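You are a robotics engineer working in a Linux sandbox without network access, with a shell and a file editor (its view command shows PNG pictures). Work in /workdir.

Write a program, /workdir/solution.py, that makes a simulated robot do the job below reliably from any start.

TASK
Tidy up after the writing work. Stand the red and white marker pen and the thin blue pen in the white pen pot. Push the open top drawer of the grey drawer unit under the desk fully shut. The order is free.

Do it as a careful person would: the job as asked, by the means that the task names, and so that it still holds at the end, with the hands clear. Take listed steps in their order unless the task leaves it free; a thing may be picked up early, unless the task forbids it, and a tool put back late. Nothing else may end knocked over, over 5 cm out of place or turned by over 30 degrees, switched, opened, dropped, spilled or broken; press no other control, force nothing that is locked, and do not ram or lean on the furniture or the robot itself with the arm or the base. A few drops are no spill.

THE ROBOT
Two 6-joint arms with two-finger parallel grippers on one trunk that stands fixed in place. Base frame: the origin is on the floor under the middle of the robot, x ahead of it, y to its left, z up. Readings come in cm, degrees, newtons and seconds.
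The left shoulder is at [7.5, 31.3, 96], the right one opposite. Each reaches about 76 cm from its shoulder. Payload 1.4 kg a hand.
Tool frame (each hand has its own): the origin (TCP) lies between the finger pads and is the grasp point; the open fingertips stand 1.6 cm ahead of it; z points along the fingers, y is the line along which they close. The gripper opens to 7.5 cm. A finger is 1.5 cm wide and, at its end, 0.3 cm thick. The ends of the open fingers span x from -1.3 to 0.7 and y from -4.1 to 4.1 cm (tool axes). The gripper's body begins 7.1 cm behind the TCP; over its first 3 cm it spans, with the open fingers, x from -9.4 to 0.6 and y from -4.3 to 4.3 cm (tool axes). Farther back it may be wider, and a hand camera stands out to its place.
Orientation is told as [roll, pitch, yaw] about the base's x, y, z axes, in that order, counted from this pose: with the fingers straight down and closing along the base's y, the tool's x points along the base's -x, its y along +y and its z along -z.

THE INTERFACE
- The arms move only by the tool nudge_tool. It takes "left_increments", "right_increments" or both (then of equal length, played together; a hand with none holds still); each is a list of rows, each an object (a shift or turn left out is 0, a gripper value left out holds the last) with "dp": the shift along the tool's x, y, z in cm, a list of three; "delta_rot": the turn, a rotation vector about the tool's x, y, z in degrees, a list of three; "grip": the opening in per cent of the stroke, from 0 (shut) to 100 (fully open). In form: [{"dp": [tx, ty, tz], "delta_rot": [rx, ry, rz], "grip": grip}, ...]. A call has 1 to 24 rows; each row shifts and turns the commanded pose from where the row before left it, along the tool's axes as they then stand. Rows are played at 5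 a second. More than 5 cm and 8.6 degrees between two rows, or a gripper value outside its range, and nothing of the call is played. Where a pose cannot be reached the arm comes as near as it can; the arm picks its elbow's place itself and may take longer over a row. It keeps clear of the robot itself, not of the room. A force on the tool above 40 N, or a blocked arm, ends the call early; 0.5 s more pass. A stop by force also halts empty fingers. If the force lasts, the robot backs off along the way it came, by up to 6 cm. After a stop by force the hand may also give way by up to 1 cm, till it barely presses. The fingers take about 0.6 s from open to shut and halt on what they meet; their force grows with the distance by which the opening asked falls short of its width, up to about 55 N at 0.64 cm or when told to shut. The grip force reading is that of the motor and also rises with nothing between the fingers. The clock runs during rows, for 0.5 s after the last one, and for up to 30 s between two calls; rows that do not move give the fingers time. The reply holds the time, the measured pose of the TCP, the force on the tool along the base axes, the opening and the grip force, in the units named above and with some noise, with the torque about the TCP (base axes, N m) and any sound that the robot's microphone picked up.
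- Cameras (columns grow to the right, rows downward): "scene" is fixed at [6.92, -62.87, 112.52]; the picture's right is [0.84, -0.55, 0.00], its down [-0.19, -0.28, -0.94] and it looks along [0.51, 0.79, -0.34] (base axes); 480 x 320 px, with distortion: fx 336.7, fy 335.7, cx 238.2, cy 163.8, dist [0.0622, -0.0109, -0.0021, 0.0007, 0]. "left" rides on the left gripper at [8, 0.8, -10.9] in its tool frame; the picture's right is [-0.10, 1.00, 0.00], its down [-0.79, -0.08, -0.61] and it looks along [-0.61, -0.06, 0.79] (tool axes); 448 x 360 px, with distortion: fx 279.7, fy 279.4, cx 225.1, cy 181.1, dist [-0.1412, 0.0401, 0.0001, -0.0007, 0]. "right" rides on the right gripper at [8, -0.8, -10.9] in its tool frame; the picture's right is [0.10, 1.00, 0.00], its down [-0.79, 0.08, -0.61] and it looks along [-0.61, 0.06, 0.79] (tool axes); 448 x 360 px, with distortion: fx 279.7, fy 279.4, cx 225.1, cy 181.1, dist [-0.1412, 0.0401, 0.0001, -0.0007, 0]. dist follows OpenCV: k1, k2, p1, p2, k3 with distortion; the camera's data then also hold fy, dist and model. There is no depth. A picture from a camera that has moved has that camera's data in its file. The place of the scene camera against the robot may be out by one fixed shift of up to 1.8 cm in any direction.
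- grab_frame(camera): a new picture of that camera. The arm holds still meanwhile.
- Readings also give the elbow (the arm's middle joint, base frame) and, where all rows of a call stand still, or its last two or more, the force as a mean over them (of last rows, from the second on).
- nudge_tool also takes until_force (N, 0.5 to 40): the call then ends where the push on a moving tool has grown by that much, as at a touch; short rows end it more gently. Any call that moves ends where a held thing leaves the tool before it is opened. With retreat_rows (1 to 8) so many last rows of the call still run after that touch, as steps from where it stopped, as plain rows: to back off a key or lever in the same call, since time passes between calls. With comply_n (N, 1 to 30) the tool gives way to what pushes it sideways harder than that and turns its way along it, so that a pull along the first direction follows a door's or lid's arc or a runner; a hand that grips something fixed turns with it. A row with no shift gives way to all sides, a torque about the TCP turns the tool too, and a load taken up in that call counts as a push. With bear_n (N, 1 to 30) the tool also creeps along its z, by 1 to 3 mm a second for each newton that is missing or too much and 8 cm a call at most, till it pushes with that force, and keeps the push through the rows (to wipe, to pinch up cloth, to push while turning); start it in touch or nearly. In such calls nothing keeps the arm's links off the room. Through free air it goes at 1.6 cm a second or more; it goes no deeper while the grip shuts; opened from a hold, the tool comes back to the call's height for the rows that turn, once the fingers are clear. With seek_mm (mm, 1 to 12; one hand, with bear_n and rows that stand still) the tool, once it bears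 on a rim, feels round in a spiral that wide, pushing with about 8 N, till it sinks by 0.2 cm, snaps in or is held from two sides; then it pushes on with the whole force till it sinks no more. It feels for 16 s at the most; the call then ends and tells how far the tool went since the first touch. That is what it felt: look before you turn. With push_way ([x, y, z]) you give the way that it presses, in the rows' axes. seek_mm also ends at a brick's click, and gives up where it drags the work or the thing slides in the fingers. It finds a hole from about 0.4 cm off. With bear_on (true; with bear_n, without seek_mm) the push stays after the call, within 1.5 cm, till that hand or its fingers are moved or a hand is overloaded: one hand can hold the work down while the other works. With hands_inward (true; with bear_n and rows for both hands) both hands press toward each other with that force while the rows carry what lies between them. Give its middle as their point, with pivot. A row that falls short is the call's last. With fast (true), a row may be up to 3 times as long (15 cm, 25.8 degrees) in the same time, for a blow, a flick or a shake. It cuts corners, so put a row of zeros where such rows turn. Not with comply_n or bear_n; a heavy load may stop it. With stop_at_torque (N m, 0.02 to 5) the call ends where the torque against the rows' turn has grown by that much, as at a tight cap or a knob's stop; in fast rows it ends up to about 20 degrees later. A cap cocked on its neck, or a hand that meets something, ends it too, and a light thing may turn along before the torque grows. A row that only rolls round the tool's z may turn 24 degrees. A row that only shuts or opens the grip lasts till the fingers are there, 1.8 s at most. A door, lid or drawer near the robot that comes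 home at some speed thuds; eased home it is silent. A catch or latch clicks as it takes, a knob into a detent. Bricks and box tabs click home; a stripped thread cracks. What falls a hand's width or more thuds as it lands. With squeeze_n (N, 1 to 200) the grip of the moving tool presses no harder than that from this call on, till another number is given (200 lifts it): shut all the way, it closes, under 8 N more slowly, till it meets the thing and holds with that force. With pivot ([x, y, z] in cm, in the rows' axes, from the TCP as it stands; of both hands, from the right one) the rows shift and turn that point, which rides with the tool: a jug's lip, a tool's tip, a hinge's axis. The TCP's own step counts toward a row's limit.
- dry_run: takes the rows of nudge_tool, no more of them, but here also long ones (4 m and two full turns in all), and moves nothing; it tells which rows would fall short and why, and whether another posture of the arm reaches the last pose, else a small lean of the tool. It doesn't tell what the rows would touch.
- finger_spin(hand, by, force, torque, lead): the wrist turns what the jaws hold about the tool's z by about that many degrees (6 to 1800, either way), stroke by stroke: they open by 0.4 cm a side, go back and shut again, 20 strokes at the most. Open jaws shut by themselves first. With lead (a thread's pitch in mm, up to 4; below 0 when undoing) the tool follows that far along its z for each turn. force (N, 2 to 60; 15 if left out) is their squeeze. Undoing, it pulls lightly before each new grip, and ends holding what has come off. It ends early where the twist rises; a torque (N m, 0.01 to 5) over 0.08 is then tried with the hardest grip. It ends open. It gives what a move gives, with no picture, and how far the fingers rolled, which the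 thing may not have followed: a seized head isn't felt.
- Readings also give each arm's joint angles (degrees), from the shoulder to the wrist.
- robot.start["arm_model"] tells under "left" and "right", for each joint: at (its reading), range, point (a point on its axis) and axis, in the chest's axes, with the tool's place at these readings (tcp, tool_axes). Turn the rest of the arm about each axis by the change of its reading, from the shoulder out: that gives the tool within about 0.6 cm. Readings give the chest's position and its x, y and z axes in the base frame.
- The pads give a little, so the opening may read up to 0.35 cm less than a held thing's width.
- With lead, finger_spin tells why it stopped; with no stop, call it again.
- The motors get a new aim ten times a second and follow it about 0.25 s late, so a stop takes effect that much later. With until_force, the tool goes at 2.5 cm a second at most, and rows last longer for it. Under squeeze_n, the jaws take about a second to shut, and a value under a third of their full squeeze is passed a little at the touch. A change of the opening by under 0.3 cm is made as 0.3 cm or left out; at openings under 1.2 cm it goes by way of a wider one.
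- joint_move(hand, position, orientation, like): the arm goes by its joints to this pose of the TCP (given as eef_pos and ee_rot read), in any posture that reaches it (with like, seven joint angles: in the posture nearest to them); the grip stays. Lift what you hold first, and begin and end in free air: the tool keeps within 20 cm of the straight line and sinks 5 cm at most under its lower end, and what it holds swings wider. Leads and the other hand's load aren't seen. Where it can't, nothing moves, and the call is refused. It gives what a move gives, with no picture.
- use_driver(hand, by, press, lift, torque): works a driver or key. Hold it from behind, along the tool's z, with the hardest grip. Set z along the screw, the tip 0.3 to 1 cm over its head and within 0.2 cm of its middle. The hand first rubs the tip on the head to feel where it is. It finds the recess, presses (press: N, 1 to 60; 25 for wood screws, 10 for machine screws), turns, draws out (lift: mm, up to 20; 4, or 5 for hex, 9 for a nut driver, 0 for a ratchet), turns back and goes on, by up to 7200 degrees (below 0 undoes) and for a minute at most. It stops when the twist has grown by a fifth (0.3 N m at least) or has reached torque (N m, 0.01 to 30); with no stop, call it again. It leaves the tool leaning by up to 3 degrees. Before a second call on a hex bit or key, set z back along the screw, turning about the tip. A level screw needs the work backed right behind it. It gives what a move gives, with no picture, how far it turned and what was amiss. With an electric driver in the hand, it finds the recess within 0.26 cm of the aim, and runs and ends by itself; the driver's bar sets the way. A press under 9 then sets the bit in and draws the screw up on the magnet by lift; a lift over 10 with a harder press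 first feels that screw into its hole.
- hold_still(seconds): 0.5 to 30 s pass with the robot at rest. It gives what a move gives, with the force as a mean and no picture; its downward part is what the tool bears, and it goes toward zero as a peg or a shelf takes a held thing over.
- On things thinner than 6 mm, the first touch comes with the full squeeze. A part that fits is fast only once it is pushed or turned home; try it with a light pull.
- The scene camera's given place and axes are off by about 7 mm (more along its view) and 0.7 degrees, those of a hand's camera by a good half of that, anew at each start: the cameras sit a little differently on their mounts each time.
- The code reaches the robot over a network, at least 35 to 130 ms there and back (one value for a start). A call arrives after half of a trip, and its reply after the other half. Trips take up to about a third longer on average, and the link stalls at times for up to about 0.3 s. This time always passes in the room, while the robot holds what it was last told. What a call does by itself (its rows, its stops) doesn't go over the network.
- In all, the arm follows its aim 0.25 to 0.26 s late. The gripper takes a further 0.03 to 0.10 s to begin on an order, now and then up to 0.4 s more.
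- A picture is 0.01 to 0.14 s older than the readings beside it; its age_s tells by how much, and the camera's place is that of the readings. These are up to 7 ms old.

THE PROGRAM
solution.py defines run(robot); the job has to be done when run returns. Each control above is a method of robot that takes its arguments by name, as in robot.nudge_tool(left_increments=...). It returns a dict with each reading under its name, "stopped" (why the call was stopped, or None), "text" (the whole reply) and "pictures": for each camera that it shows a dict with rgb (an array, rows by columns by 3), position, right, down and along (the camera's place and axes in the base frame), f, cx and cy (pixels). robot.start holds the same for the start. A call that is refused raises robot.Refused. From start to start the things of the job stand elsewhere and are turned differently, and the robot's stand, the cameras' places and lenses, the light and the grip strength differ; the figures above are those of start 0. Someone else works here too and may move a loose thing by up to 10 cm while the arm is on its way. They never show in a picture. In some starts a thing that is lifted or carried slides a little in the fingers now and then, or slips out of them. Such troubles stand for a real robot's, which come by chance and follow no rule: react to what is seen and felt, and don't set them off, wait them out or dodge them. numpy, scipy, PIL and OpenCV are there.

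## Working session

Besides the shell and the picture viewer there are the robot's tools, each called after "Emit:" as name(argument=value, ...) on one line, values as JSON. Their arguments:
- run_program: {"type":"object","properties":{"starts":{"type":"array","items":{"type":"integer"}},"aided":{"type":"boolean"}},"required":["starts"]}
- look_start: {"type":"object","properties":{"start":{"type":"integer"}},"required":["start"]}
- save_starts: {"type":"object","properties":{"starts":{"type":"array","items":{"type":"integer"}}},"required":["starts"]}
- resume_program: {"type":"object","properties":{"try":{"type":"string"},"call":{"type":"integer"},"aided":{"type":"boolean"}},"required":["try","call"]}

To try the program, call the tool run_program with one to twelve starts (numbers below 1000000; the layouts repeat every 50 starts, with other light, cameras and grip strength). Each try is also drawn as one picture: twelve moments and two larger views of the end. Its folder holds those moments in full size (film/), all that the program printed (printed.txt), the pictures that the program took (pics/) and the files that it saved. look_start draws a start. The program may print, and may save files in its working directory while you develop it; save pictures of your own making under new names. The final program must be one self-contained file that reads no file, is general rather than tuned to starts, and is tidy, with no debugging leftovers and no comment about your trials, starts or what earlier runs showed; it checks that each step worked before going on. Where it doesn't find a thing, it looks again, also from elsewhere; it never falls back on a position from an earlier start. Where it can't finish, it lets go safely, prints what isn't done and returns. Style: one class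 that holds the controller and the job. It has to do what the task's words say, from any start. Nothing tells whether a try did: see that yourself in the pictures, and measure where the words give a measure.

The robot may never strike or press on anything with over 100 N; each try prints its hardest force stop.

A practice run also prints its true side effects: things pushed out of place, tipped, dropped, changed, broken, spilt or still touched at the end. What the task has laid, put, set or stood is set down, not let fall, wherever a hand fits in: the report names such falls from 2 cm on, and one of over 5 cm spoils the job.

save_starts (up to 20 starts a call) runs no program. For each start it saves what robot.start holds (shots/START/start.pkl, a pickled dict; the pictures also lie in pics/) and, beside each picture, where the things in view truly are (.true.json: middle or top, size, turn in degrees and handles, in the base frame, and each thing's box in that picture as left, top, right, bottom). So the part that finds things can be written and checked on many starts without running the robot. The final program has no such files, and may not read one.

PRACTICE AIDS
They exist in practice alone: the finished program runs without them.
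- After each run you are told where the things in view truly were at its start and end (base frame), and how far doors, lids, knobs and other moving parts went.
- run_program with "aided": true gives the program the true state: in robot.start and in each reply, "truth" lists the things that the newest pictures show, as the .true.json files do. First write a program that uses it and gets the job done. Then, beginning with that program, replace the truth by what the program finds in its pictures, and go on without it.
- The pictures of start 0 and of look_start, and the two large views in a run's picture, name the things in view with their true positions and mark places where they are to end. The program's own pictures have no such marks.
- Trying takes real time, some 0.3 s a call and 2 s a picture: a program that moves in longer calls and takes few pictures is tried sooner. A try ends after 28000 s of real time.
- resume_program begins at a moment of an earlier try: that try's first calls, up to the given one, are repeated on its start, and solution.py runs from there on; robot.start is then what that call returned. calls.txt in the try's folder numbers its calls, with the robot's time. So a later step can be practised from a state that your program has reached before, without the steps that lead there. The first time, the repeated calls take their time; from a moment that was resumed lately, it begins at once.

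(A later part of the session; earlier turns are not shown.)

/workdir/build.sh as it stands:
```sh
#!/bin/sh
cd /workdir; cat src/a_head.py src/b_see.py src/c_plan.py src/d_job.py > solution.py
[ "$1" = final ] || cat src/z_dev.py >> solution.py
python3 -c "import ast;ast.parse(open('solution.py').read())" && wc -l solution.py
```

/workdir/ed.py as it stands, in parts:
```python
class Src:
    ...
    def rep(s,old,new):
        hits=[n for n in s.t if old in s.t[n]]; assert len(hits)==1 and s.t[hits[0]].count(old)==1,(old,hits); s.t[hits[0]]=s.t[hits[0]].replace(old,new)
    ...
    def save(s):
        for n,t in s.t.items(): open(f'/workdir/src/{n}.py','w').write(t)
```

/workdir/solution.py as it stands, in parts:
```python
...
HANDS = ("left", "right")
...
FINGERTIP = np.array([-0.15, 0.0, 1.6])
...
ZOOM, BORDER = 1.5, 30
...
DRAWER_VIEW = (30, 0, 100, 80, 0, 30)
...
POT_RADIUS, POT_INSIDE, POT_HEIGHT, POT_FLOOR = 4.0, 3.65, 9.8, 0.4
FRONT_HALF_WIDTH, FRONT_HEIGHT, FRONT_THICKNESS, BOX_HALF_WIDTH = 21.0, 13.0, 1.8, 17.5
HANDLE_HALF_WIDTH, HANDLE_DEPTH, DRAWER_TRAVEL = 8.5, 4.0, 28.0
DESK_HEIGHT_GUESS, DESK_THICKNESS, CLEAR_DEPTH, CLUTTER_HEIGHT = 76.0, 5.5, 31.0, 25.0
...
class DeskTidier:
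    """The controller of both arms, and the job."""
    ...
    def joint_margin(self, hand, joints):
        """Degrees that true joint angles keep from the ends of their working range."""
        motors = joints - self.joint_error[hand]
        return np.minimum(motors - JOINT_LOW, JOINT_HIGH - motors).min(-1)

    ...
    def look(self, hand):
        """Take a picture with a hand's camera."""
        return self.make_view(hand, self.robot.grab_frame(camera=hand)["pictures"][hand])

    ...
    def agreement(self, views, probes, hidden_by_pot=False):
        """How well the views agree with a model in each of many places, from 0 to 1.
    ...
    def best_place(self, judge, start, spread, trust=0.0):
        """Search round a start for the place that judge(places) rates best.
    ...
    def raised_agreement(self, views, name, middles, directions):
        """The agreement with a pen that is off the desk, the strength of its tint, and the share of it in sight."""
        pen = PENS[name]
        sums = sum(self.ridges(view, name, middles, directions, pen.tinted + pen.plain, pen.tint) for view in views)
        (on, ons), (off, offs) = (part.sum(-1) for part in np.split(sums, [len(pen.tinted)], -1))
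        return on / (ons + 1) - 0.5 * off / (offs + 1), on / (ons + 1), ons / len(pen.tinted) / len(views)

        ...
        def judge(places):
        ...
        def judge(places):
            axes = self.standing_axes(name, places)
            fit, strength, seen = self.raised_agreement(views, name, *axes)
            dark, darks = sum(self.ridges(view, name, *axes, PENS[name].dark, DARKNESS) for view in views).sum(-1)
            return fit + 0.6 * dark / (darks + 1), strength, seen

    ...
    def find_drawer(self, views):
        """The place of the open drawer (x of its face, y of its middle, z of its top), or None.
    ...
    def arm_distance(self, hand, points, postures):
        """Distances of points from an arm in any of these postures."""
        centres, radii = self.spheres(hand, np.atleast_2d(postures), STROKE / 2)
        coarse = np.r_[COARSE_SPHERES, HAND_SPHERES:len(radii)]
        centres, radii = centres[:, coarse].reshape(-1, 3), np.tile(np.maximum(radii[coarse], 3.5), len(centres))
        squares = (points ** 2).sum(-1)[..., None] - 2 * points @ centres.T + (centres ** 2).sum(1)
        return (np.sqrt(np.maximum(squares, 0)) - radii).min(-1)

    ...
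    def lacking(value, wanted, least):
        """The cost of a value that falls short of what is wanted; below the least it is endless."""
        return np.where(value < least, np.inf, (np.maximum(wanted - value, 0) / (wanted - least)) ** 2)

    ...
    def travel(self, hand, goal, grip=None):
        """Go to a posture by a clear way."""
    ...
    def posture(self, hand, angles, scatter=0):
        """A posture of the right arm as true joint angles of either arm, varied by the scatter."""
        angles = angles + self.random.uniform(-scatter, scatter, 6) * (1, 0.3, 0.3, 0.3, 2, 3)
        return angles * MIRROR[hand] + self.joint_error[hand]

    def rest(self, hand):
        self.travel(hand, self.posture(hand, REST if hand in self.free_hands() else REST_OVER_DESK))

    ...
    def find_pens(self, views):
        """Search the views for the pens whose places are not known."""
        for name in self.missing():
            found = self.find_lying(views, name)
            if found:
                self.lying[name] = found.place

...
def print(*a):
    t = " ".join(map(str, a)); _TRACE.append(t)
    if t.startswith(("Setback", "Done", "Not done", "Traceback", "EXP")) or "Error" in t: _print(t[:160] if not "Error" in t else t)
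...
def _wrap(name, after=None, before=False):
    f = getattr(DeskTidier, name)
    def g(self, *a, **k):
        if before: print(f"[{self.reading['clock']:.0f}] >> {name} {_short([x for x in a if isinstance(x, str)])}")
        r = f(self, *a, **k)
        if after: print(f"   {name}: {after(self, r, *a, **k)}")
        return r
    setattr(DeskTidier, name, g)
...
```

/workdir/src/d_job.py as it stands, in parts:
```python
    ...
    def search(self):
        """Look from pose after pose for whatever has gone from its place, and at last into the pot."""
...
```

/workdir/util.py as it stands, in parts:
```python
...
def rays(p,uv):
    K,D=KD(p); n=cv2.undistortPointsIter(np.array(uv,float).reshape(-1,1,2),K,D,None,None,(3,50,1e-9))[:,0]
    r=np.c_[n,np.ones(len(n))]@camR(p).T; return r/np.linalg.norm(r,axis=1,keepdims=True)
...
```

```bash
cd /workdir && ls runs | tail -12; cat /tmp/g.py; python3 /tmp/g.py 019 020 022 2>&1 | tail -120
```

```text
020_start79
020_start80
020_start82
021_start61
022_start102
022_start111
022_start129
022_start51
022_start70
022_start76
022_start84
022_start87
import glob,re,sys
rows=[]
for f in sorted(glob.glob('/workdir/runs/*/trace.txt')):
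    run=f.split('/')[-2]
    if run[:3] not in sys.argv[1:]: continue
    L=open(f).read().split('\n'); name=None
    for i,l in enumerate(L):
        m=re.search(r'>> pick_up \((.*)\)',l)
        if m: name=m.group(1); g=None; td=None
        m=re.search(r'plan_grip: \((\w+),\[(.*)\]',l)
        if m: g=(m.group(1)[0],*[round(float(x)) for x in m.group(2).split()])
        if 'touch_down' in l: td=l.split()[1]
        if 'set_fingers' in l and name and g and 'set_fingers' not in L[i+1] and float(l.split('gf ')[1])>10:
            gap=float(l.split('gap ')[1].split()[0]); gf=float(l.split('gf ')[1])
            out='ok'; sw=''
            for k in L[i+1:]:
                if 'left the fingers' in k: out='SLIP'; break
                if 'missed' in k: out='MISS'; break
                if 'measure_held' in k and not sw: sw=' '.join(k.split('dtip')[1].split('middle')[0].split())
                if '>> let_go' in k: break
                if '>> lay_down' in k: out='relay'
            rows.append((name,g[2],g[3],g[1],g[4],g[5],g[0],run,td,gap,gf,out,sw)); name=None
for r in sorted(rows): print(*r)
blue pen -1 25 -1 -8 0 l 019_start30 0.33 1.15 52.3 ok [0.7 0. 1.7] swing 7
blue pen -1 25 -1 0 0 r 019_start20 -0.05 1.03 49.2 ok [-0.7 0. -0.3] swing -2
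blue pen -1 25 -1 0 0 r 020_start39 0.07 1.11 58.9 relay 
blue pen -1 25 -1 0 0 r 020_start66 -0.07 1.08 49.1 relay 
blue pen -1 25 -1 0 0 r 020_start79 -0.16 1.06 48.2 ok [-0.6 0. -0.3] swing -2
blue pen -1 25 -1 0 0 r 022_start51 -0.19 1.04 51.8 ok [-0.4 0. -0.1] swing -1
blue pen -1 25 -1 4 0 r 019_start27 -0.12 1.12 56.1 relay 
blue pen -1 25 -1 16 0 r 020_start50 0.48 0.88 25.0 ok [0.7 0. 1.1] swing 4
blue pen -1 25 1 -4 0 l 019_start18 0.10 0.81 27.5 SLIP 
blue pen -1 25 1 0 0 r 020_start36 -0.07 0.79 31.1 SLIP 
blue pen -1 35 -1 -4 0 l 020_start61 0.73 1.08 52.0 ok [0.6 0. 0.9] swing 1
blue pen -1 35 -1 -4 0 l 022_start111 0.31 1.09 51.4 ok [-0. 0. 0.1] swing 0
blue pen -1 35 -1 -4 0 r 022_start84 -0.24 0.9 28.0 ok [-0.3 0. -0.4] swing -1
blue pen -1 35 -1 0 0 r 019_start35 -0.31 0.85 46.3 ok [0.3 0. 0.1] swing -1
blue pen -1 35 -1 0 0 r 022_start129 -0.15 1.0 50.9 ok [ 0.1 0. -0.4] swing 0
blue pen -1 35 -1 0 0 r 022_start129 -0.18 1.08 47.3 SLIP 
blue pen -1 35 1 -4 0 r 020_start36 -0.05 0.79 24.7 ok [-0.4 0. 0.5] swing -0
blue pen -1 40 -1 -12 -10 r 019_start31 0.36 0.88 34.1 ok [0. 0. 0.2] swing 1
blue pen -1 40 -1 -4 0 l 019_start30 0.28 1.1 51.7 SLIP 
blue pen -1 40 -1 -4 0 l 020_start80 0.27 1.08 51.8 ok [0.2 0. 0.7] swing 2
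blue pen -1 40 -1 -4 0 r 020_start65 0.31 1.08 57.8 relay 
blue pen -1 40 -1 0 0 r 022_start70 -0.34 1.08 48.8 ok [0.1 0. 0. ] swing 0
blue pen 1 -10 -1 0 0 r 022_start87 -0.11 1.09 59.1 ok [0.2 0. 0.1] swing -0
blue pen 1 -10 1 12 0 r 020_start39 0.48 0.78 35.7 SLIP 
blue pen 1 0 -1 -16 0 r 019_start32 0.03 1.09 56.8 ok [0.1 0. 0.2] swing -1
blue pen 1 0 -1 -12 0 l 019_start18 0.47 0.9 23.0 ok [-0.1 0. 0.5] swing -2
blue pen 1 0 -1 0 0 r 020_start37 -0.17 1.1 58.8 ok [0.5 0. 0.3] swing 0
blue pen 1 0 1 4 0 r 022_start84 -0.13 0.84 29.8 SLIP 
blue pen 1 10 -1 0 0 r 020_start39 -0.00 1.14 58.8 ok [-0. 0. -0.4] swing 0
blue pen 1 10 1 -12 0 r 020_start52 0.09 0.84 21.6 ok [-0.1 0. 0.2] swing 0
blue pen 1 20 -1 -24 0 l 019_start26 0.47 1.08 50.2 ok [0.4 0. 1.3] swing -3
blue pen 1 20 -1 -24 0 l 022_start76 0.47 0.9 22.5 ok [-0. 0. 0.4] swing -2
blue pen 1 20 -1 -16 -10 r 019_start31 0.34 1.1 58.4 SLIP 
blue pen 1 20 -1 0 0 r 019_start27 -0.44 1.08 50.7 ok [ 0.5 0. -0.5] swing 2
blue pen 1 20 -1 0 0 r 019_start28 -0.10 1.1 59.1 ok [0.2 0. 0.4] swing -2
blue pen 1 20 -1 0 0 r 019_start33 0.10 1.11 54.5 ok [0.5 0. 0.1] swing 1
blue pen 1 20 -1 0 0 r 019_start34 -0.68 1.12 51.1 ok [-0.3 0. -0.4] swing 1
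blue pen 1 20 -1 0 0 r 020_start65 -0.00 1.08 51.2 ok [ 0.3 0. -0. ] swing -0
blue pen 1 20 -1 0 0 r 022_start84 -0.37 1.09 50.7 SLIP 
blue pen 1 20 1 -8 0 r 022_start102 0.10 0.8 23.4 ok [0.2 0. 0.1] swing -0
blue pen 1 20 1 -4 0 l 020_start38 0.07 0.83 40.7 ok [-0.7 0. 0.4] swing -2
blue pen 1 20 1 0 0 l 020_start66 -0.24 0.81 35.2 ok [-0.2 0. -0. ] swing -0
blue pen 1 20 1 0 0 r 019_start25 0.09 0.84 35.3 ok [-0.1 0. -0.5] swing 1
blue pen 1 20 1 8 0 r 020_start82 -0.25 0.8 30.2 ok [ 0.1 0. -0.3] swing 1
marker -1 25 -1 -5 0 l 022_start70 -0.02 1.54 53.8 ok [0.1 0. 0.9] swing 3
marker -1 25 -1 0 0 l 019_start30 -0.17 1.55 51.9 ok [-0.6 0. 0.9] swing 2
marker -1 25 -1 0 0 l 019_start33 -0.24 1.55 54.2 ok [0.2 0. 0.3] swing 1
marker -1 25 -1 0 0 l 022_start84 -0.38 1.54 51.4 ok [-0.6 0. 0.1] swing -0
marker -1 25 1 0 0 l 020_start38 -0.44 1.89 59.7 ok [0.1 0. 0.3] swing 0
marker -1 35 -1 0 0 l 019_start20 -0.38 1.54 54.4 SLIP 
marker -1 35 -1 0 0 l 022_start70 -0.23 1.54 53.9 SLIP 
marker 1 -10 -1 -22 0 l 020_start66 0.34 1.54 56.1 ok [-0.2 0. 0.5] swing 1
marker 1 -10 -1 -5 0 l 019_start32 -0.19 1.55 57.6 ok [-0.4 0. -0.2] swing 1
marker 1 -10 -1 -5 0 l 020_start82 0.01 1.56 57.0 ok [ 0.1 0. -0.1] swing -1
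marker 1 -10 -1 0 0 l 019_start26 -0.53 1.56 50.3 ok [-3.5 0. 11.3] swing -63
marker 1 -10 -1 0 0 l 019_start27 -0.16 1.58 55.7 ok [-0.4 0. -0.4] swing -1
marker 1 -10 -1 0 0 l 019_start28 -0.22 1.57 59.0 ok [-0.6 0. -0.6] swing 2
marker 1 -10 -1 5 0 l 019_start18 0.02 1.57 49.9 ok [0.2 0. 0.3] swing -3
marker 1 -10 -1 5 0 l 020_start39 0.36 1.56 58.6 ok [-0.1 0. -0.1] swing 1
marker 1 -10 1 0 0 l 019_start34 -0.33 1.92 51.1 ok [0.4 0. 0.1] swing 1
marker 1 -10 1 0 0 l 020_start37 -0.28 1.93 58.9 ok [-0.6 0. -1. ] swing 3
marker 1 -10 1 0 0 l 020_start61 0.30 1.89 58.5 ok [-0.4 0. 0.2] swing 1
marker 1 -10 1 0 0 l 022_start111 -0.09 1.9 57.3 ok [-0.8 0. -0. ] swing -0
marker 1 -10 1 0 0 l 022_start84 -0.18 1.9 51.3 SLIP 
marker 1 -10 1 0 0 l 022_start87 -0.13 1.9 58.5 ok [-0.4 0. -0.6] swing 1
marker 1 -10 1 5 0 l 019_start25 0.29 1.91 49.8 ok [0.3 0. 0.3] swing 0
marker 1 -10 1 11 0 l 019_start20 -0.07 1.73 54.4 ok [-0.2 0. 0.7] swing -0
marker 1 -10 1 11 0 l 020_start50 0.07 1.92 55.3 ok [-0.4 0. -0.2] swing -1
marker 1 -10 1 22 0 l 020_start80 0.39 1.67 52.0 ok [0.8 0. 0.3] swing -0
marker 1 -10 1 22 10 l 020_start36 0.23 1.91 50.9 ok [-0.3 0. 1.1] swing -8
marker 1 0 -1 11 0 l 020_start52 0.32 1.57 55.3 ok [0.2 0. 0. ] swing -0
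marker 1 0 -1 11 0 l 022_start102 0.24 1.56 54.7 ok [-0.3 0. 0.2] swing 0
marker 1 10 -1 0 -10 l 022_start51 -0.18 1.55 59.8 ok [0.3 0. 0.5] swing -2
marker 1 10 1 16 0 l 019_start35 0.24 1.9 54.3 ok [0. 0. 0.3] swing -1
marker 1 20 -1 16 0 l 019_start31 0.13 1.57 58.0 ok [-0.3 0. 0.3] swing -1
marker 1 20 1 -11 0 l 020_start65 0.02 1.85 53.8 ok [-0.3 0. 0.3] swing -2
marker 1 20 1 0 0 l 022_start76 -0.51 1.79 50.1 ok [-0.5 0. 0.2] swing -2
marker 1 30 -1 0 0 l 020_start79 -0.36 1.58 52.6 ok [-0.3 0. -0.6] swing 1
marker 1 30 -1 0 0 l 022_start129 -0.36 1.58 52.9 ok [ 0.1 0. -0.7] swing 3
```

```bash
cd /workdir && d=$(ls -d runs/022_start84*); ls $d; cut -c1-210 $d/trace.txt | grep -v "look #" | head -150
```

```text
calls.txt
film
film.png
log.pkl
pics
printed.txt
solution.py
trace.txt
   calibrate: 1116 [ 1.  -0.1 -0.7  1.   0.2  0.8] [-0.2  0.3 -1.4 -1.   2.3  4.8]
   find_drawer: {place=[ 31.8 -10.6  57.1] fit=0.92 support=0.71 seen=1.00}
   find_lying: marker 12 {place=[ 52.5  23.9  76.5 332.9] fit=1.05 support=0.71 seen=1.00}
   find_lying: blue pen 12 {place=[ 55.6 -26.2  76.5  81.4] fit=0.95 support=0.68 seen=1.00}
   survey: pot [53.3 -3.3 76.5] TRUE [53.0, -4.2, 80.9] 158.0 edge 44.59999999999993 drawer [ 31.8 -10.6  57.1] marker [ 52.5  23.9  76.5 332.9] TRUE [52.4, 22.9, 76.9] -28.0 blue pen [ 55.6 -26.2  76.5  81.4] 
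[43] >> shut_drawer ()
   settle: trim [0. 0. 0. 0. 0. 0.] tcp [ 27.4 -25.8  52.7] off [-0.1 -0.   0.2] F [0.9, -0.2, 2.3] gap 0.0 gf 38.3
   send right 54 rows {'until_force': 17} -> None tcp [ 55.4 -26.4  50.6] off [-1.1 -0.2 -1.1] F [-5.1, -0.8, 7.4] gap 0.0 gf 38.2 joints [  5.  109.7  82.2 -72.9  12.3 -99.1]
   send right 51 rows {'until_force': 12} -> stopped in row 6 (right hand): the force on the tool changed by as muc tcp [ 58.8 -26.2  50.9] off [0. 0. 0.] F [-0.7, -0.7, -0.2] gap 0.0 gf 38.3 joints [  4.6 110.
   send right 29 rows {'until_force': 12} -> stopped in row 6 (right hand): the force on the tool changed by as muc tcp [ 58.8 -26.3  50.9] off [0. 0. 0.] F [1.4, 0.7, -5.3] gap 0.0 gf 37.7 joints [  4.5 110.9 
   send right 28 rows {'until_force': 18} -> stopped in row 9 (right hand): the force on the tool changed by as muc tcp [ 58.8 -26.2  50.9] off [0. 0. 0.] F [-1.4, -1.2, 3.5] gap 0.0 gf 38.1 joints [  4.7 111.1
   anchor: right set() tcp [ 35.8 -26.2  52.1] off [ 0. -0.  0.] F [0.4, -0.2, -0.3] gap 0.0 gf 38.5
   find_drawer: None
[123] >> pick_up (marker)
   plan_grip: (left,[  1.   1. -10.   0.   0.],0.06)
       {place=[53.5 -3.2 76.5] fit=0.95 support=0.86 seen=1.00}
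   track_pot: True [53.5 -3.2 76.5] TRUE [53.0, -4.2, 80.9] 158.0
   find_lying: marker 1 {place=[ 52.5  23.7  76.5 333.1] fit=0.80 support=0.58 seen=0.73}
   track_lying: [ 52.5  23.7  76.5 333.1] TRUE [52.4, 22.9, 76.9] -28.0
   settle: trim [-0.4  1.1 -0.9  0.1 -0.1 -0.5] tcp [56.2 21.8 80.7] off [-0.1  0.  -0.2] F [-7.9, 0.9, -0.9] gap 4.62 gf 0.1
       {place=[ 52.2  23.9  76.5 332.6] fit=0.73 support=0.61 seen=0.73}
   still_lies: True [ 52.5  23.7  76.5 333.1] TRUE [52.4, 22.9, 76.9] -28.0
   touch_down: -0.18 tcp [56.5 21.6 78.1] off [ 0.2 -0.2  0.5] F [4.5, -0.7, 2.6] gap 4.62 gf 0.0
   set_fingers: tcp [56.5 21.6 78.1] off [ 0.1 -0.2  0.4] F [-4.9, 2.0, 1.8] gap 2.83 gf 0.1
   set_fingers: tcp [56.4 21.6 78.1] off [ 0.1 -0.2  0.4] F [-0.6, 0.5, 2.5] gap 1.93 gf 20.6
   set_fingers: tcp [56.4 21.6 78.1] off [ 0.1 -0.2  0.4] F [-6.4, 1.9, 2.0] gap 1.9 gf 51.3
   send left 8 rows {} -> stopped in row 8 (left hand): the held thing left the tool; the comman tcp [56.1 21.7 83.6] off [0. 0. 0.] F [2.3, -0.1, 0.8] gap 0.0 gf 39.5 joints [-10.   66.2  34.6  70.7  -2.9  16.
Setback: the marker has left the fingers.
[151] >> search ()
   anchor: left set() tcp [52.9 22.3 90.8] off [ 0.  0. -0.] F [0.9, 0.4, 0.6] gap 0.0 gf 39.3
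   find_lying: marker 5 {place=[ 52.4  23.4  76.5 332.8] fit=1.10 support=0.76 seen=1.00}
[187] >> pick_up (marker)
   plan_grip: (left,[-1. -1. 25.  0.  0.],0.38)
       {place=[53.6 -3.  76.5] fit=0.85 support=0.64 seen=1.00}
   track_pot: True [53.6 -3.  76.5] TRUE [53.0, -4.2, 80.9] 158.0
   find_lying: marker 1 {place=[ 52.2  23.8  76.5 331. ] fit=1.10 support=0.77 seen=1.00}
   track_lying: [ 52.1  23.8  76.5 330.7] TRUE [52.3, 22.6, 76.9] -29.0
   settle: trim [-0.2  0.6  0.2 -0.4 -0.1  0. ] tcp [47.6 26.4 80.9] off [-0.1  0.  -0. ] F [1.5, 1.0, 1.2] gap 4.68 gf 0.1
       {place=[ 51.8  23.9  76.5 332.7] fit=1.04 support=0.73 seen=1.00}
   still_lies: True [ 52.1  23.8  76.5 330.7] TRUE [52.3, 22.6, 76.9] -29.0
   touch_down: -0.38 tcp [47.7 26.4 77.9] off [0.  0.  0.4] F [-0.4, 0.6, 5.7] gap 4.68 gf 0.0
   set_fingers: tcp [47.8 26.3 77.9] off [0.1 0.  0.4] F [-1.0, 1.2, 4.9] gap 2.91 gf 1.8
   set_fingers: tcp [47.9 26.3 77.9] off [0.2 0.  0.5] F [-0.8, 0.1, 4.4] gap 1.6 gf 19.0
   set_fingers: tcp [47.9 26.3 77.9] off [ 0.2 -0.   0.5] F [-1.8, -0.2, 5.0] gap 1.54 gf 51.4
[212] >> stand_in_pot ()
   insertion cost 2.9 short 0.0 up [ 6.9 11.9 55.3] joints [-48.2  54.2  44.2  60.1  50.  108.4]
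   settle: trim [-0.3  0.7 -0.7  0.2  0.7  0.3] tcp [ 54.3  -1.  100.4] off [-0.  -0.1 -0.1] F [-3.9, 6.3, -2.8] gap 1.54 gf 51.4
       {place=[53.2 -3.8 76.5] fit=0.96 support=0.76 seen=1.00}
   track_pot: True [53.2 -3.8 76.5] TRUE [53.0, -4.2, 80.9] 158.0
       {place=[ 0.6 -0.1 -0.2] fit=0.74 support=0.74 seen=0.73}
       {place=[ 0.6  0.1 -1.9] fit=0.73 support=0.74 seen=0.73}
   measure_held: True dtip [-0.6  0.   0.1] swing -0 middle [54.2 -1.9 94.7] up [ 7.3 12.1 55.2] TRUE [53.8, -2.4, 94.0] -123.0
   settle: trim [-0.2  0.  -1.5  0.4  0.7 -0.1] tcp [ 54.1  -1.6 100.4] off [ 0.1 -0.1  0.5] F [4.8, -6.1, 2.3] gap 1.54 gf 51.0
   touch_down: 0.74 tcp [54.  -1.9 96.6] off [ 0.1 -0.1  0.7] F [-4.0, 6.6, -2.0] gap 1.54 gf 50.9
       {place=[53.  -4.2 76.5] fit=0.95 support=0.71 seen=1.00}
   track_pot: True [53.  -4.2 76.5] TRUE [53.0, -4.2, 80.9] 158.0
   touch_down: 0.33 tcp [53.8 -2.9 89.6] off [ 0.3 -0.4  0.5] F [0.5, 0.4, -0.7] gap 1.54 gf 50.3
       {place=[53.2 -3.9 76.5] fit=0.92 support=0.86 seen=0.67}
   track_pot: True [53.2 -3.9 76.5] TRUE [53.0, -4.2, 80.9] 158.0
[243] >> let_go ()
   set_fingers: tcp [53.7 -2.7 89.6] off [ 0.2 -0.2  0.5] F [-0.6, 2.1, -0.1] gap 3.36 gf 0.1
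[253] >> inspect_pot ()
       {place=[53.4 -3.5 76.5] fit=0.93 support=0.67 seen=1.00}
   track_pot: True [53.4 -3.5 76.5] TRUE [53.0, -4.2, 80.9] 158.0
   find_lying: marker 2 None
   find_standing: marker {place=[ 0.3 -1.2  2.8  2.7 -1. ] fit=0.50 support=0.51 seen=0.86} TRUE [54.1, -3.2, 82.9] -119.0
[262] >> pick_up (blue pen)
   plan_grip: (right,[-1.  1. 20.  0.  0.],0.04)
       {place=[53.7 -3.4 76.5] fit=0.95 support=0.80 seen=1.00}
   track_pot: True [53.7 -3.4 76.5] TRUE [53.0, -4.2, 80.9] 158.0
   find_lying: blue pen 1 {place=[ 55.9 -26.1  76.5  80.1] fit=0.79 support=0.67 seen=1.00}
   track_lying: [ 55.8 -26.   76.5  82.6] TRUE [54.9, -27.3, 76.5] 82.0
   settle: trim [ 0.1  1.1  1.  -1.2  0.5 -0.3] tcp [ 55.1 -30.7  81. ] off [-0.1 -0.2 -0. ] F [1.9, 0.5, 1.5] gap 3.81 gf 0.2
       {place=[ 55.9 -26.4  76.5  82.2] fit=0.87 support=0.71 seen=1.00}
   still_lies: True [ 55.8 -26.   76.5  82.6] TRUE [54.9, -27.3, 76.5] 82.0
   touch_down: -0.37 tcp [ 55.1 -30.7  78. ] off [-0.1 -0.2  0.4] F [-1.4, -0.1, 2.9] gap 3.81 gf 0.3
   set_fingers: tcp [ 55.1 -30.7  78. ] off [-0.1 -0.2  0.4] F [-0.2, -0.5, 3.8] gap 2.02 gf 0.0
   set_fingers: tcp [ 55.1 -30.6  78. ] off [-0.1 -0.1  0.4] F [-3.7, 1.0, 3.4] gap 1.15 gf 21.8
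   set_fingers: tcp [ 55.  -30.7  78. ] off [-0.2 -0.1  0.4] F [2.1, -1.0, 3.7] gap 1.09 gf 50.7
   send right 6 rows {} -> stopped in row 6 (right hand): the held thing left the tool; the comma tcp [ 54.6 -30.6  81.9] off [0. 0. 0.] F [0.2, -0.2, -0.5] gap 0.0 gf 38.5 joints [-12.4  59.8  57.5  66.1  20.2
Setback: the blue pen has left the fingers.
[287] >> search ()
   anchor: right set() tcp [ 54.5 -30.6  89.1] off [ 0. -0. -0.] F [6.4, -1.1, 0.7] gap 0.0 gf 38.6
   find_lying: blue pen 5 {place=[ 55.  -26.3  76.5  81. ] fit=0.99 support=0.70 seen=1.00}
[324] >> pick_up (blue pen)
   plan_grip: (right,[1. 1. 0. 4. 0.],0.69)
       {place=[53.3 -3.5 76.5] fit=0.94 support=0.78 seen=1.00}
   track_pot: True [53.3 -3.5 76.5] TRUE [53.0, -4.2, 80.9] 158.0
   find_lying: blue pen 1 {place=[ 54.7 -26.1  76.5  82.9] fit=0.82 support=0.73 seen=1.00}
   track_lying: [ 54.6 -26.2  76.5  82.9] TRUE [53.8, -27.2, 76.5] 82.0
   settle: trim [ 0.1  0.4  0.5 -0.6 -0.   0.2] tcp [ 55.  -22.2  81. ] off [ 0.1 -0.   0.1] F [6.1, 0.6, 0.6] gap 3.81 gf 0.0
       {place=[ 54.8 -25.8  76.5  82.1] fit=0.55 support=0.52 seen=0.60}
   still_lies: True [ 54.6 -26.2  76.5  82.9] TRUE [53.8, -27.2, 76.5] 82.0
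   touch_down: -0.13 tcp [ 55.2 -22.1  78.1] off [0.1 0.  0.4] F [1.8, 1.2, 3.5] gap 3.81 gf 0.0
   set_fingers: tcp [ 55.1 -22.2  78. ] off [ 0.  -0.   0.3] F [-0.6, -0.7, 2.8] gap 1.99 gf 0.1
   set_fingers: tcp [ 54.9 -22.2  77.9] off [-0.2  0.   0.3] F [3.1, 0.5, 3.4] gap 0.84 gf 29.5
   set_fingers: tcp [ 54.9 -22.2  77.9] off [-0.2  0.   0.3] F [3.5, 0.8, 3.6] gap 0.84 gf 29.8
   send right 7 rows {} -> stopped in row 7 (right hand): the held thing left the tool; the comma tcp [ 54.7 -22.2  82.8] off [0. 0. 0.] F [-0.1, -0.2, 0.5] gap 0.0 gf 0.1 joints [ 14.4  59.3  50.7  67.8  -1.6 
Setback: the blue pen has left the fingers.
[353] >> search ()
   anchor: right set() tcp [ 52.9 -22.6  90.2] off [-0.1 -0.1 -0.1] F [-4.5, -1.4, -1.2] gap 0.0 gf 0.1
   find_lying: blue pen 5 {place=[ 54.2 -25.9  76.5  82.2] fit=0.95 support=0.70 seen=1.00}
[389] >> pick_up (blue pen)
   plan_grip: (right,[-1. -1. 35. -4.  0.],1.67)
       {place=[53.9 -3.8 76.5] fit=0.92 support=0.73 seen=1.00}
   track_pot: True [53.9 -3.8 76.5] TRUE [53.0, -4.2, 80.9] 158.0
   find_lying: blue pen 1 {place=[ 54.1 -25.7  76.5  84.2] fit=0.84 support=0.70 seen=1.00}
   track_lying: [ 54.1 -25.7  76.5  84. ] TRUE [53.3, -26.9, 76.5] 83.0
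   settle: trim [ 0.2  0.4  0.5 -0.5  0.1  0.5] tcp [ 53.2 -31.   81. ] off [-0. -0. -0.] F [-2.8, -0.1, 0.7] gap 3.81 gf 0.1
       {place=[ 54.4 -25.6  76.5  81.8] fit=0.71 support=0.65 seen=1.00}
   still_lies: True [ 54.1 -25.7  76.5  84. ] TRUE [53.3, -26.9, 76.5] 83.0
   touch_down: -0.24 tcp [ 53.6 -30.9  78.1] off [0.1 0.1 0.4] F [1.4, -1.4, 3.3] gap 3.81 gf 0.0
   set_fingers: tcp [ 53.  -30.8  78. ] off [-0.5  0.1  0.3] F [1.5, -2.0, 4.1] gap 2.02 gf 0.1
   set_fingers: tcp [ 52.9 -30.8  77.9] off [-0.5  0.1  0.3] F [-2.4, -0.6, 3.8] gap 0.9 gf 28.3
   set_fingers: tcp [ 52.9 -30.8  77.9] off [-0.5  0.1  0.3] F [-2.3, -1.1, 3.2] gap 0.9 gf 28.0
[415] >> stand_in_pot ()
   insertion cost 0.5 short 0.0 up [ 0.  0. 57.] joints [ 11.3  45.3  59.2  59.8  53.5 109.1]
   settle: trim [ 0.1  0.5 -0.  -0.1  0.6 -0.1] tcp [ 53.1  -4.5 100.9] off [-0.  -0.  -0.3] F [-4.8, 0.3, -0.9] gap 0.87 gf 27.8
       {place=[53.7 -3.5 76.5] fit=0.93 support=0.83 seen=1.00}
   track_pot: True [53.7 -3.5 76.5] TRUE [53.0, -4.2, 80.9] 158.0
       {place=[-0.  -0.2 -1.3] fit=0.67 support=0.67 seen=0.60}
       {place=[ 0.  -0.3 -0.4] fit=0.67 support=0.67 seen=0.60}
   measure_held: True dtip [-0.3  0.  -0.4] swing -1 middle [53.  -3.6 95.7] up [ 0.6  1.4 57. ] TRUE [52.2, -4.5, 95.3] -180.0
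   settle: trim [ 0.1 -0.7  0.  -0.1  0.4  0.4] tcp [52.8 -3.9 99.6] off [-0.   0.  -0.3] F [9.4, -1.3, -0.8] gap 0.87 gf 27.3
   touch_down: 0.22 tcp [52.8 -3.9 96.2] off [0.  0.  0.8] F [-5.5, -0.2, -1.3] gap 0.87 gf 28.5
       {place=[53.7 -3.5 76.5] fit=0.90 support=0.73 seen=1.00}
   track_pot: True [53.7 -3.5 76.5] TRUE [53.0, -4.2, 80.9] 158.0
   touch_down: -0.27 tcp [53.  -3.8 89. ] off [0.2 0.1 0.5] F [2.8, 1.8, -2.0] gap 0.87 gf 28.1
       {place=[53.5 -3.3 76.5] fit=0.89 support=0.50 seen=0.83}
   track_pot: True [53.5 -3.3 76.5] TRUE [53.0, -4.2, 80.9] 158.0
[455] >> let_go ()
   set_fingers: tcp [52.7 -3.9 88.8] off [-0.1  0.1  0.3] F [-0.2, -0.6, -1.3] gap 2.49 gf 0.1
[464] >> inspect_pot ()
       {place=[53.8 -3.4 76.5] fit=0.97 support=0.91 seen=1.00}
   track_pot: True [53.8 -3.4 76.5] TRUE [53.0, -4.2, 80.9] 158.0
   find_lying: marker 2 None
   find_lying: blue pen 2 None
   find_standing: marker {place=[ 0.2 -1.   2.8  3.2 -1. ] fit=0.54 support=0.54 seen=1.00} TRUE [54.1, -3.2, 82.9] -117.0
   find_standing: blue pen {place=[-1.1  1.4 -0.8 -2.2 -1. ] fit=0.72 support=0.53 seen=0.85} TRUE [52.0, -5.9, 83.0] 90.0
Done: both pens stand in the pot, the drawer is shut.
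```

```bash
cd /workdir && ./build.sh final && awk 'length>120{print FILENAME":"FNR": "length}' src/a_head.py src/b_see.py src/c_plan.py src/d_job.py; python3 - <<'E'
import ast,re
s=open('/workdir/solution.py').read(); t=ast.parse(s)
names=[n.id for a in t.body if isinstance(a,ast.Assign) for tg in a.targets for n in ast.walk(tg) if isinstance(n,ast.Name)]
print('unused consts',[n for n in names if len(re.findall(r'\b'+n+r'\b',s))<2])
cls=[c for c in t.body if isinstance(c,ast.ClassDef)][0]
print('unused methods',[f.name for f in cls.body if isinstance(f,ast.FunctionDef) and len(re.findall(r'\b'+f.name+r'\b',s))<2])
print('attrs once',[a for a in set(re.findall(r'self\.(\w+)',s)) if len(re.findall(r'self\.'+a+r'\b',s))<2 and not re.search(r'def '+a+r'\b',s)])
for f in cls.body:
    if isinstance(f,ast.FunctionDef):
        st={n.id for n in ast.walk(f) if isinstance(n,ast.Name) and isinstance(n.ctx,ast.Store)}|{a.arg for a in f.args.args}
        ld={n.id for n in ast.walk(f) if isinstance(n,ast.Name) and isinstance(n.ctx,ast.Load)}
        u=st-ld-{'_','self'}
        if u: print(f.name,u)
print([f.name for f in cls.body if isinstance(f,ast.FunctionDef) and not ast.get_docstring(f)])
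E
cat ed.py; python3 -m pyflakes solution.py 2>&1 | head
```

```text
1477 solution.py
src/a_head.py:46: 123
src/b_see.py:85: 121
src/b_see.py:256: 123
src/b_see.py:267: 125
src/b_see.py:324: 123
src/b_see.py:436: 121
src/c_plan.py:124: 121
src/c_plan.py:139: 121
unused consts ['FRONT_HEIGHT']
unused methods ['__init__']
attrs once []
['__init__', 'unit', 'segment_distance', 'box_distance', 'forward', 'read_pose', 'gap', 'place_camera', 'convincing', 'drawer_distance', 'set_fingers', 'rest', 'missing', 'free_hands', 'run']
class Src:
    def __init__(s): s.t={n:open(f'/workdir/src/{n}.py').read() for n in ('a_head','b_see','c_plan','d_job','z_dev')}
    def rep(s,old,new):
        hits=[n for n in s.t if old in s.t[n]]; assert len(hits)==1 and s.t[hits[0]].count(old)==1,(old,hits); s.t[hits[0]]=s.t[hits[0]].replace(old,new)
    def cut(s,start,end,new):
        hits=[n for n in s.t if start in s.t[n]]; assert len(hits)==1 and s.t[hits[0]].count(start)==1,(start,hits); t=s.t[hits[0]]; i=t.index(start); j=t.index(end,i+1) if end else len(t); s.t[hits[0]]=t[:i]+new+t[j:]
    def save(s):
        for n,t in s.t.items(): open(f'/workdir/src/{n}.py','w').write(t)
python3.13: No module named pyflakes
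```

```bash
cd /workdir && cp -r src src_v2 && python3 - <<'E'
from ed import Src
S=Src()
S.rep('''        tinted=(-6.75, -6.5, -6.2, 2.4, 3.0, 3.7, 4.4, 5.1, 5.7, 6.3, 6.75), plain=(-7.7, -5.2, -3, 0, 1.0, 1.6, 7.6, 8.2),
''','''        tinted=(-6.75, -6.5, -6.2, 2.4, 3.0, 3.7, 4.4, 5.1, 5.7, 6.3, 6.75),
        plain=(-7.7, -5.2, -3, 0, 1.0, 1.6, 7.6, 8.2),
''')
S.rep("FRONT_HALF_WIDTH, FRONT_HEIGHT, FRONT_THICKNESS, BOX_HALF_WIDTH = 21.0, 13.0, 1.8, 17.5","FRONT_HALF_WIDTH, FRONT_THICKNESS, BOX_HALF_WIDTH = 21.0, 1.8, 17.5")
S.rep('''        return (chord > 0) & ((shares > 0) & (shares < 1) & (start[2] + shares * rays[..., 2] < POT_HEIGHT + 0.2)).any(0)
''','''        below_rim = start[2] + shares * rays[..., 2] < POT_HEIGHT + 0.2
        return (chord > 0) & ((shares > 0) & (shares < 1) & below_rim).any(0)
''')
S.rep('''            return ridge @ weights - 0.03 * among_clutter, ridge[:, :sizes[0]].mean(1), (sums[1, :, :sizes[0]] > 0).mean(1)
''','''            in_sight = (sums[1, :, :sizes[0]] > 0).mean(1)
            return ridge @ weights - 0.03 * among_clutter, ridge[:, :sizes[0]].mean(1), in_sight
''')
S.rep('''            spots = spots[(np.abs(spots[:, 0] - self.edge - CLEAR_DEPTH / 2) < CLEAR_DEPTH / 2) & (np.abs(spots[:, 1]) < 70)]
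''','''            depths = spots[:, 0] - self.edge
            spots = spots[(depths > 0) & (depths < CLEAR_DEPTH) & (np.abs(spots[:, 1]) < 70)]
''')
S.rep('''            return self.raised_agreement([view], held.name, tcp + (tips - half * ways) @ axes.T, held.end * -ways @ axes.T)
''','''            middles, directions = tcp + (tips - half * ways) @ axes.T, -held.end * ways @ axes.T
            return self.raised_agreement([view], held.name, middles, directions)
''')
S.rep('''        best = max((self.best_place(judge, start, (0.6, 1, 1.5)) for start in places[np.argsort(-judge(places)[0])[:3]]),
                   key=lambda candidate: candidate.fit)
''','''        starts = places[np.argsort(-judge(places)[0])[:3]]
        best = max((self.best_place(judge, start, (0.6, 1, 1.5)) for start in starts),
                   key=lambda candidate: candidate.fit)
''')
S.rep('''        joints = np.vstack([self.joints(hand), joints[(self.joint_margin(hand, joints) > 1) & (eyes[:, 2] > middle[2])]])
''','''        usable = (self.joint_margin(hand, joints) > 1) & (eyes[:, 2] > middle[2])
        joints = np.vstack([self.joints(hand), joints[usable]])
''')
S.rep('''        cost += 3 * self.lacking((self.arm_distance(other, centres, [*busy, self.joints(other)]) - radii).min(-1), 12, 5)
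''','''        apart = self.arm_distance(other, centres, [*busy, self.joints(other)]) - radii
        cost += 3 * self.lacking(apart.min(-1), 12, 5)
''')
S.rep("def agreement(self, views, probes, hidden_by_pot=False):","def agreement(self, views, probes):")
S.rep("np.repeat(colours, sizes), hidden_by_pot)","np.repeat(colours, sizes))")
S.rep('''        view = SimpleNamespace(hand=hand, focal=picture["f"] * ZOOM,
                               middle=(lens[:2, 2] + BORDER) * ZOOM)
''','''        view = SimpleNamespace(hand=hand, focal=picture["f"] * ZOOM, middle=(lens[:2, 2] + BORDER) * ZOOM)
''')
# the drawer is looked for again from other places
S.rep('''        if drawer:
            self.drawer, self.drawer_home = drawer.place, drawer.place[0] + DRAWER_TRAVEL
        self.find_pens(views)
''','''        self.note_drawer(drawer)
        self.find_pens(views)

    def note_drawer(self, found):
        """Note where the open drawer is, and how far its face will be when it is shut."""
        if found:
            self.drawer, self.drawer_home = found.place, found.place[0] + DRAWER_TRAVEL

    def search_drawer(self):
        """Look down for the drawer from other poses."""
        views = []
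        for hand in HANDS:
            self.travel(hand, self.posture(hand, DRAWER_VIEW, 12), grip=0)
            views.append(self.look(hand))
            self.rest(hand)
        self.note_drawer(self.find_drawer(views))
''')
S.rep('''        if not self.drawer_shut and self.drawer is not None and self.tries["drawer"] < 3:
''','''        if self.drawer is None and self.tries["drawer search"] < 3:
            self.tries["drawer search"] += 1
            self.search_drawer()
        elif not self.drawer_shut and self.drawer is not None and self.tries["drawer"] < 3:
''')
S.save()
E
./build.sh final && awk 'length>120{print FILENAME":"FNR": "length}' solution.py
./build.sh; cat >> solution.py <<'E'

_sv = DeskTidier.survey
def _sv2(self):
    _sv(self); print("EXP forget", self.drawer); self.drawer = self.drawer_home = None
DeskTidier.survey = _sv2
_wrap("search_drawer", lambda T, r: f"EXP {T.drawer}", before=True)
E
```

```text
1500 solution.py
1581 solution.py
```

Emit:
run_program(starts=[103,117], aided=true)

```text
start 103: the program ran to its end; ended at 274 s after 124 calls; force stops 0; side effects: none; picture: runs/023_start103/film.png
truly, at the start (base frame, cm): marker pen middle [53.8, 25.5, 76.9], turned 26.0 degrees; pen pot middle [61.7, 0.6, 80.9], turned 103.0 degrees; pen middle [54.4, -17.0, 76.5], turned -88.0 degrees; top drawer unit drawer middle [51.3, -1.0, 50.3], slid to 28.0 (shut 0.0, open 45.5); bench video light middle [36.0, -64.6, 99.7], turned -36.0 degrees; memory stick cap middle [73.9, 20.3, 76.5], turned -85.0 degrees; memory stick cap middle [73.9, 15.8, 76.5], turned -85.0 degrees; memory stick middle [76.2, 20.5, 76.5], turned -85.0 degrees; memory stick middle [76.2, 16.0, 76.5], turned -85.0 degrees; water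 bottle middle [81.0, -22.0, 86.6], turned -90.0 degrees; lid middle [81.0, -22.0, 97.0], turned -90.0 degrees; cd case middle [82.0, 32.0, 76.5], turned -91.0 degrees; cd case lid middle [82.7, 32.0, 76.9], turned to -0.0 degrees (shut 0.0, open 175.0)
truly, at the end (base frame, cm): marker pen middle [63.3, 0.0, 83.0], turned -1.0 degrees; pen pot middle [61.7, 0.6, 80.9], turned 103.0 degrees; pen middle [61.5, -0.4, 82.3], turned -61.0 degrees; top drawer unit drawer middle [79.3, -1.0, 50.3], slid to -0.0 (shut 0.0, open 45.5); bench video light middle [36.0, -64.6, 99.7], turned -36.0 degrees; lid middle [81.0, -22.0, 97.0], turned -90.0 degrees; memory stick cap middle [73.9, 20.3, 76.5], turned -85.0 degrees
truly, parts that move: top drawer unit drawer slides from 0 (shut) to 455 (open) mm: 280 at the start, -0 to 280 on the way, -0 at the end; cd case lid turns from 0 (shut) to 175 (open) degrees: -0 at the start, -0 to -0 on the way, -0 at the end; middle drawer unit drawer slides from 0 (shut) to 455 (open) mm: 0 at the start, 0 to 0 on the way, 0 at the end; cd case lid turns from 0 (shut) to 175 (open) degrees: -0 at the start, -0 to -0 on the way, -0 at the end; cd case lid turns from 0 (shut) to 175 (open) degrees: -0 at the start, -0 to -0 on the way, -0 at the end; cd stop button slides from 0 (shut) to 2 (open) mm: -0 at the start, -0 to -0 on the way, -0 at the end
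EXP forget [31.   0.  56.7]
Done: both pens stand in the pot, the drawer is shut.

start 117: the program ran to its end; ended at 296 s after 130 calls; force stops 0; side effects: none; picture: runs/023_start117/film.png
truly, at the start (base frame, cm): marker pen middle [63.7, 30.7, 76.9], turned -29.0 degrees; pen pot middle [59.2, 15.9, 80.9], turned -112.0 degrees; pen middle [59.3, 4.4, 76.5], turned 153.0 degrees; top drawer unit drawer middle [51.3, 4.0, 50.3], slid to 28.0 (shut 0.0, open 45.5); bench video light middle [36.0, -59.6, 99.7], turned -36.0 degrees; memory stick cap middle [73.9, 25.3, 76.5], turned -85.0 degrees; memory stick cap middle [73.9, 20.8, 76.5], turned -85.0 degrees; memory stick middle [76.2, 25.5, 76.5], turned -85.0 degrees; memory stick middle [76.2, 21.0, 76.5], turned -85.0 degrees; mug middle [78.0, 10.0, 80.7], turned -70.0 degrees; water bottle middle [81.0, -17.0, 86.6], turned -90.0 degrees; cd case middle [82.0, 37.0, 76.5], turned -91.0 degrees; lid middle [81.0, -17.0, 97.0], turned -90.0 degrees
truly, at the end (base frame, cm): marker pen middle [59.8, 16.5, 82.5], turned -102.0 degrees; pen pot middle [59.3, 15.9, 80.9], turned -112.0 degrees; pen middle [57.0, 15.4, 83.3], turned -153.0 degrees; top drawer unit drawer middle [79.3, 4.0, 50.3], slid to -0.0 (shut 0.0, open 45.5); bench video light middle [36.0, -59.6, 99.7], turned -36.0 degrees; memory stick cap middle [73.9, 25.3, 76.5], turned -85.0 degrees; memory stick cap middle [73.9, 20.8, 76.5], turned -85.0 degrees
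truly, parts that move: top drawer unit drawer slides from 0 (shut) to 455 (open) mm: 280 at the start, -0 to 280 on the way, -0 at the end; middle drawer unit drawer slides from 0 (shut) to 455 (open) mm: 0 at the start, 0 to 0 on the way, 0 at the end; cd case lid turns from 0 (shut) to 175 (open) degrees: -0 at the start, -0 to -0 on the way, -0 at the end; cd case lid turns from 0 (shut) to 175 (open) degrees: -0 at the start, -0 to -0 on the way, -0 at the end; cd case lid turns from 0 (shut) to 175 (open) degrees: -0 at the start, -0 to -0 on the way, -0 at the end; cd stop button slides from 0 (shut) to 2 (open) mm: -0 at the start, -0 to -0 on the way, -0 at the end; cd play button slides from 0 (shut) to 2 (open) mm: -0 at the start, -0 to -0 on the way, -0 at the end
EXP forget [30.7  4.4 57.1]
Done: both pens stand in the pot, the drawer is shut.
```

```bash
cd /workdir && grep -h "search_drawer\|find_drawer" runs/023_*/trace.txt; python3 - <<'E'
from ed import Src
S=Src()
S.rep('''        self.drawer[0] = (tcp + axes @ FINGERTIP)[0]
''','''        self.drawer[0] = (tcp + axes @ FINGERTIP)[0]
        self.drawer_home = max(self.drawer_home, self.drawer[0])
''')
S.rep('''        seen = True
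        for attempt in range(6):
''','''        seen = True
        for attempt in range(6):
''')
S.save()
E
./build.sh final; grep -n "open(\|pickle\|truth\|trace\|print(" solution.py; tail -22 solution.py; cp solution.py /workdir/final_v1.py
```

```text
   find_drawer: {place=[31.   0.  56.7] fit=0.60 support=0.00 seen=1.00}
[42] >> search_drawer ()
   find_drawer: {place=[30.5 -0.1 57.5] fit=0.59 support=0.00 seen=1.00}
   search_drawer: EXP [30.5 -0.1 57.5]
   find_drawer: None
   find_drawer: {place=[30.7  4.4 57.1] fit=0.75 support=0.30 seen=1.00}
[42] >> search_drawer ()
   find_drawer: {place=[29.6  3.9 59.7] fit=0.81 support=0.50 seen=1.00}
   search_drawer: EXP [29.6  3.9 59.7]
   find_drawer: None
1501 solution.py
1409:            if seen and np.linalg.norm(plan.tcp[0] - tcp) < 2 and np.trace(plan.axes.T @ axes) > 2.9:
1487:                print(f"Setback: {setback}.")
1497:        print(f"Not done: {'; '.join(undone)}." if undone else "Done: both pens stand in the pot, the drawer is shut.")
    def persist(self, step, times):
        """Repeat a step, backing off after each setback, until it returns True."""
        for _ in range(times):
            try:
                if step():
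                    return
            except (RuntimeError, self.robot.Refused) as setback:
                print(f"Setback: {setback}.")
                with contextlib.suppress(RuntimeError, self.robot.Refused):
                    self.back_off()

    def run(self):
        self.survey()
        self.persist(self.next_step, 40)
        self.persist(self.put_away, 3)
        undone = [f"the {name} is not seen in the pot" for name in PENS if name not in self.standing]
        undone += [] if self.drawer_shut else ["the drawer is not known to be shut"]
        print(f"Not done: {'; '.join(undone)}." if undone else "Done: both pens stand in the pot, the drawer is shut.")


def run(robot):
    DeskTidier(robot).run()
```

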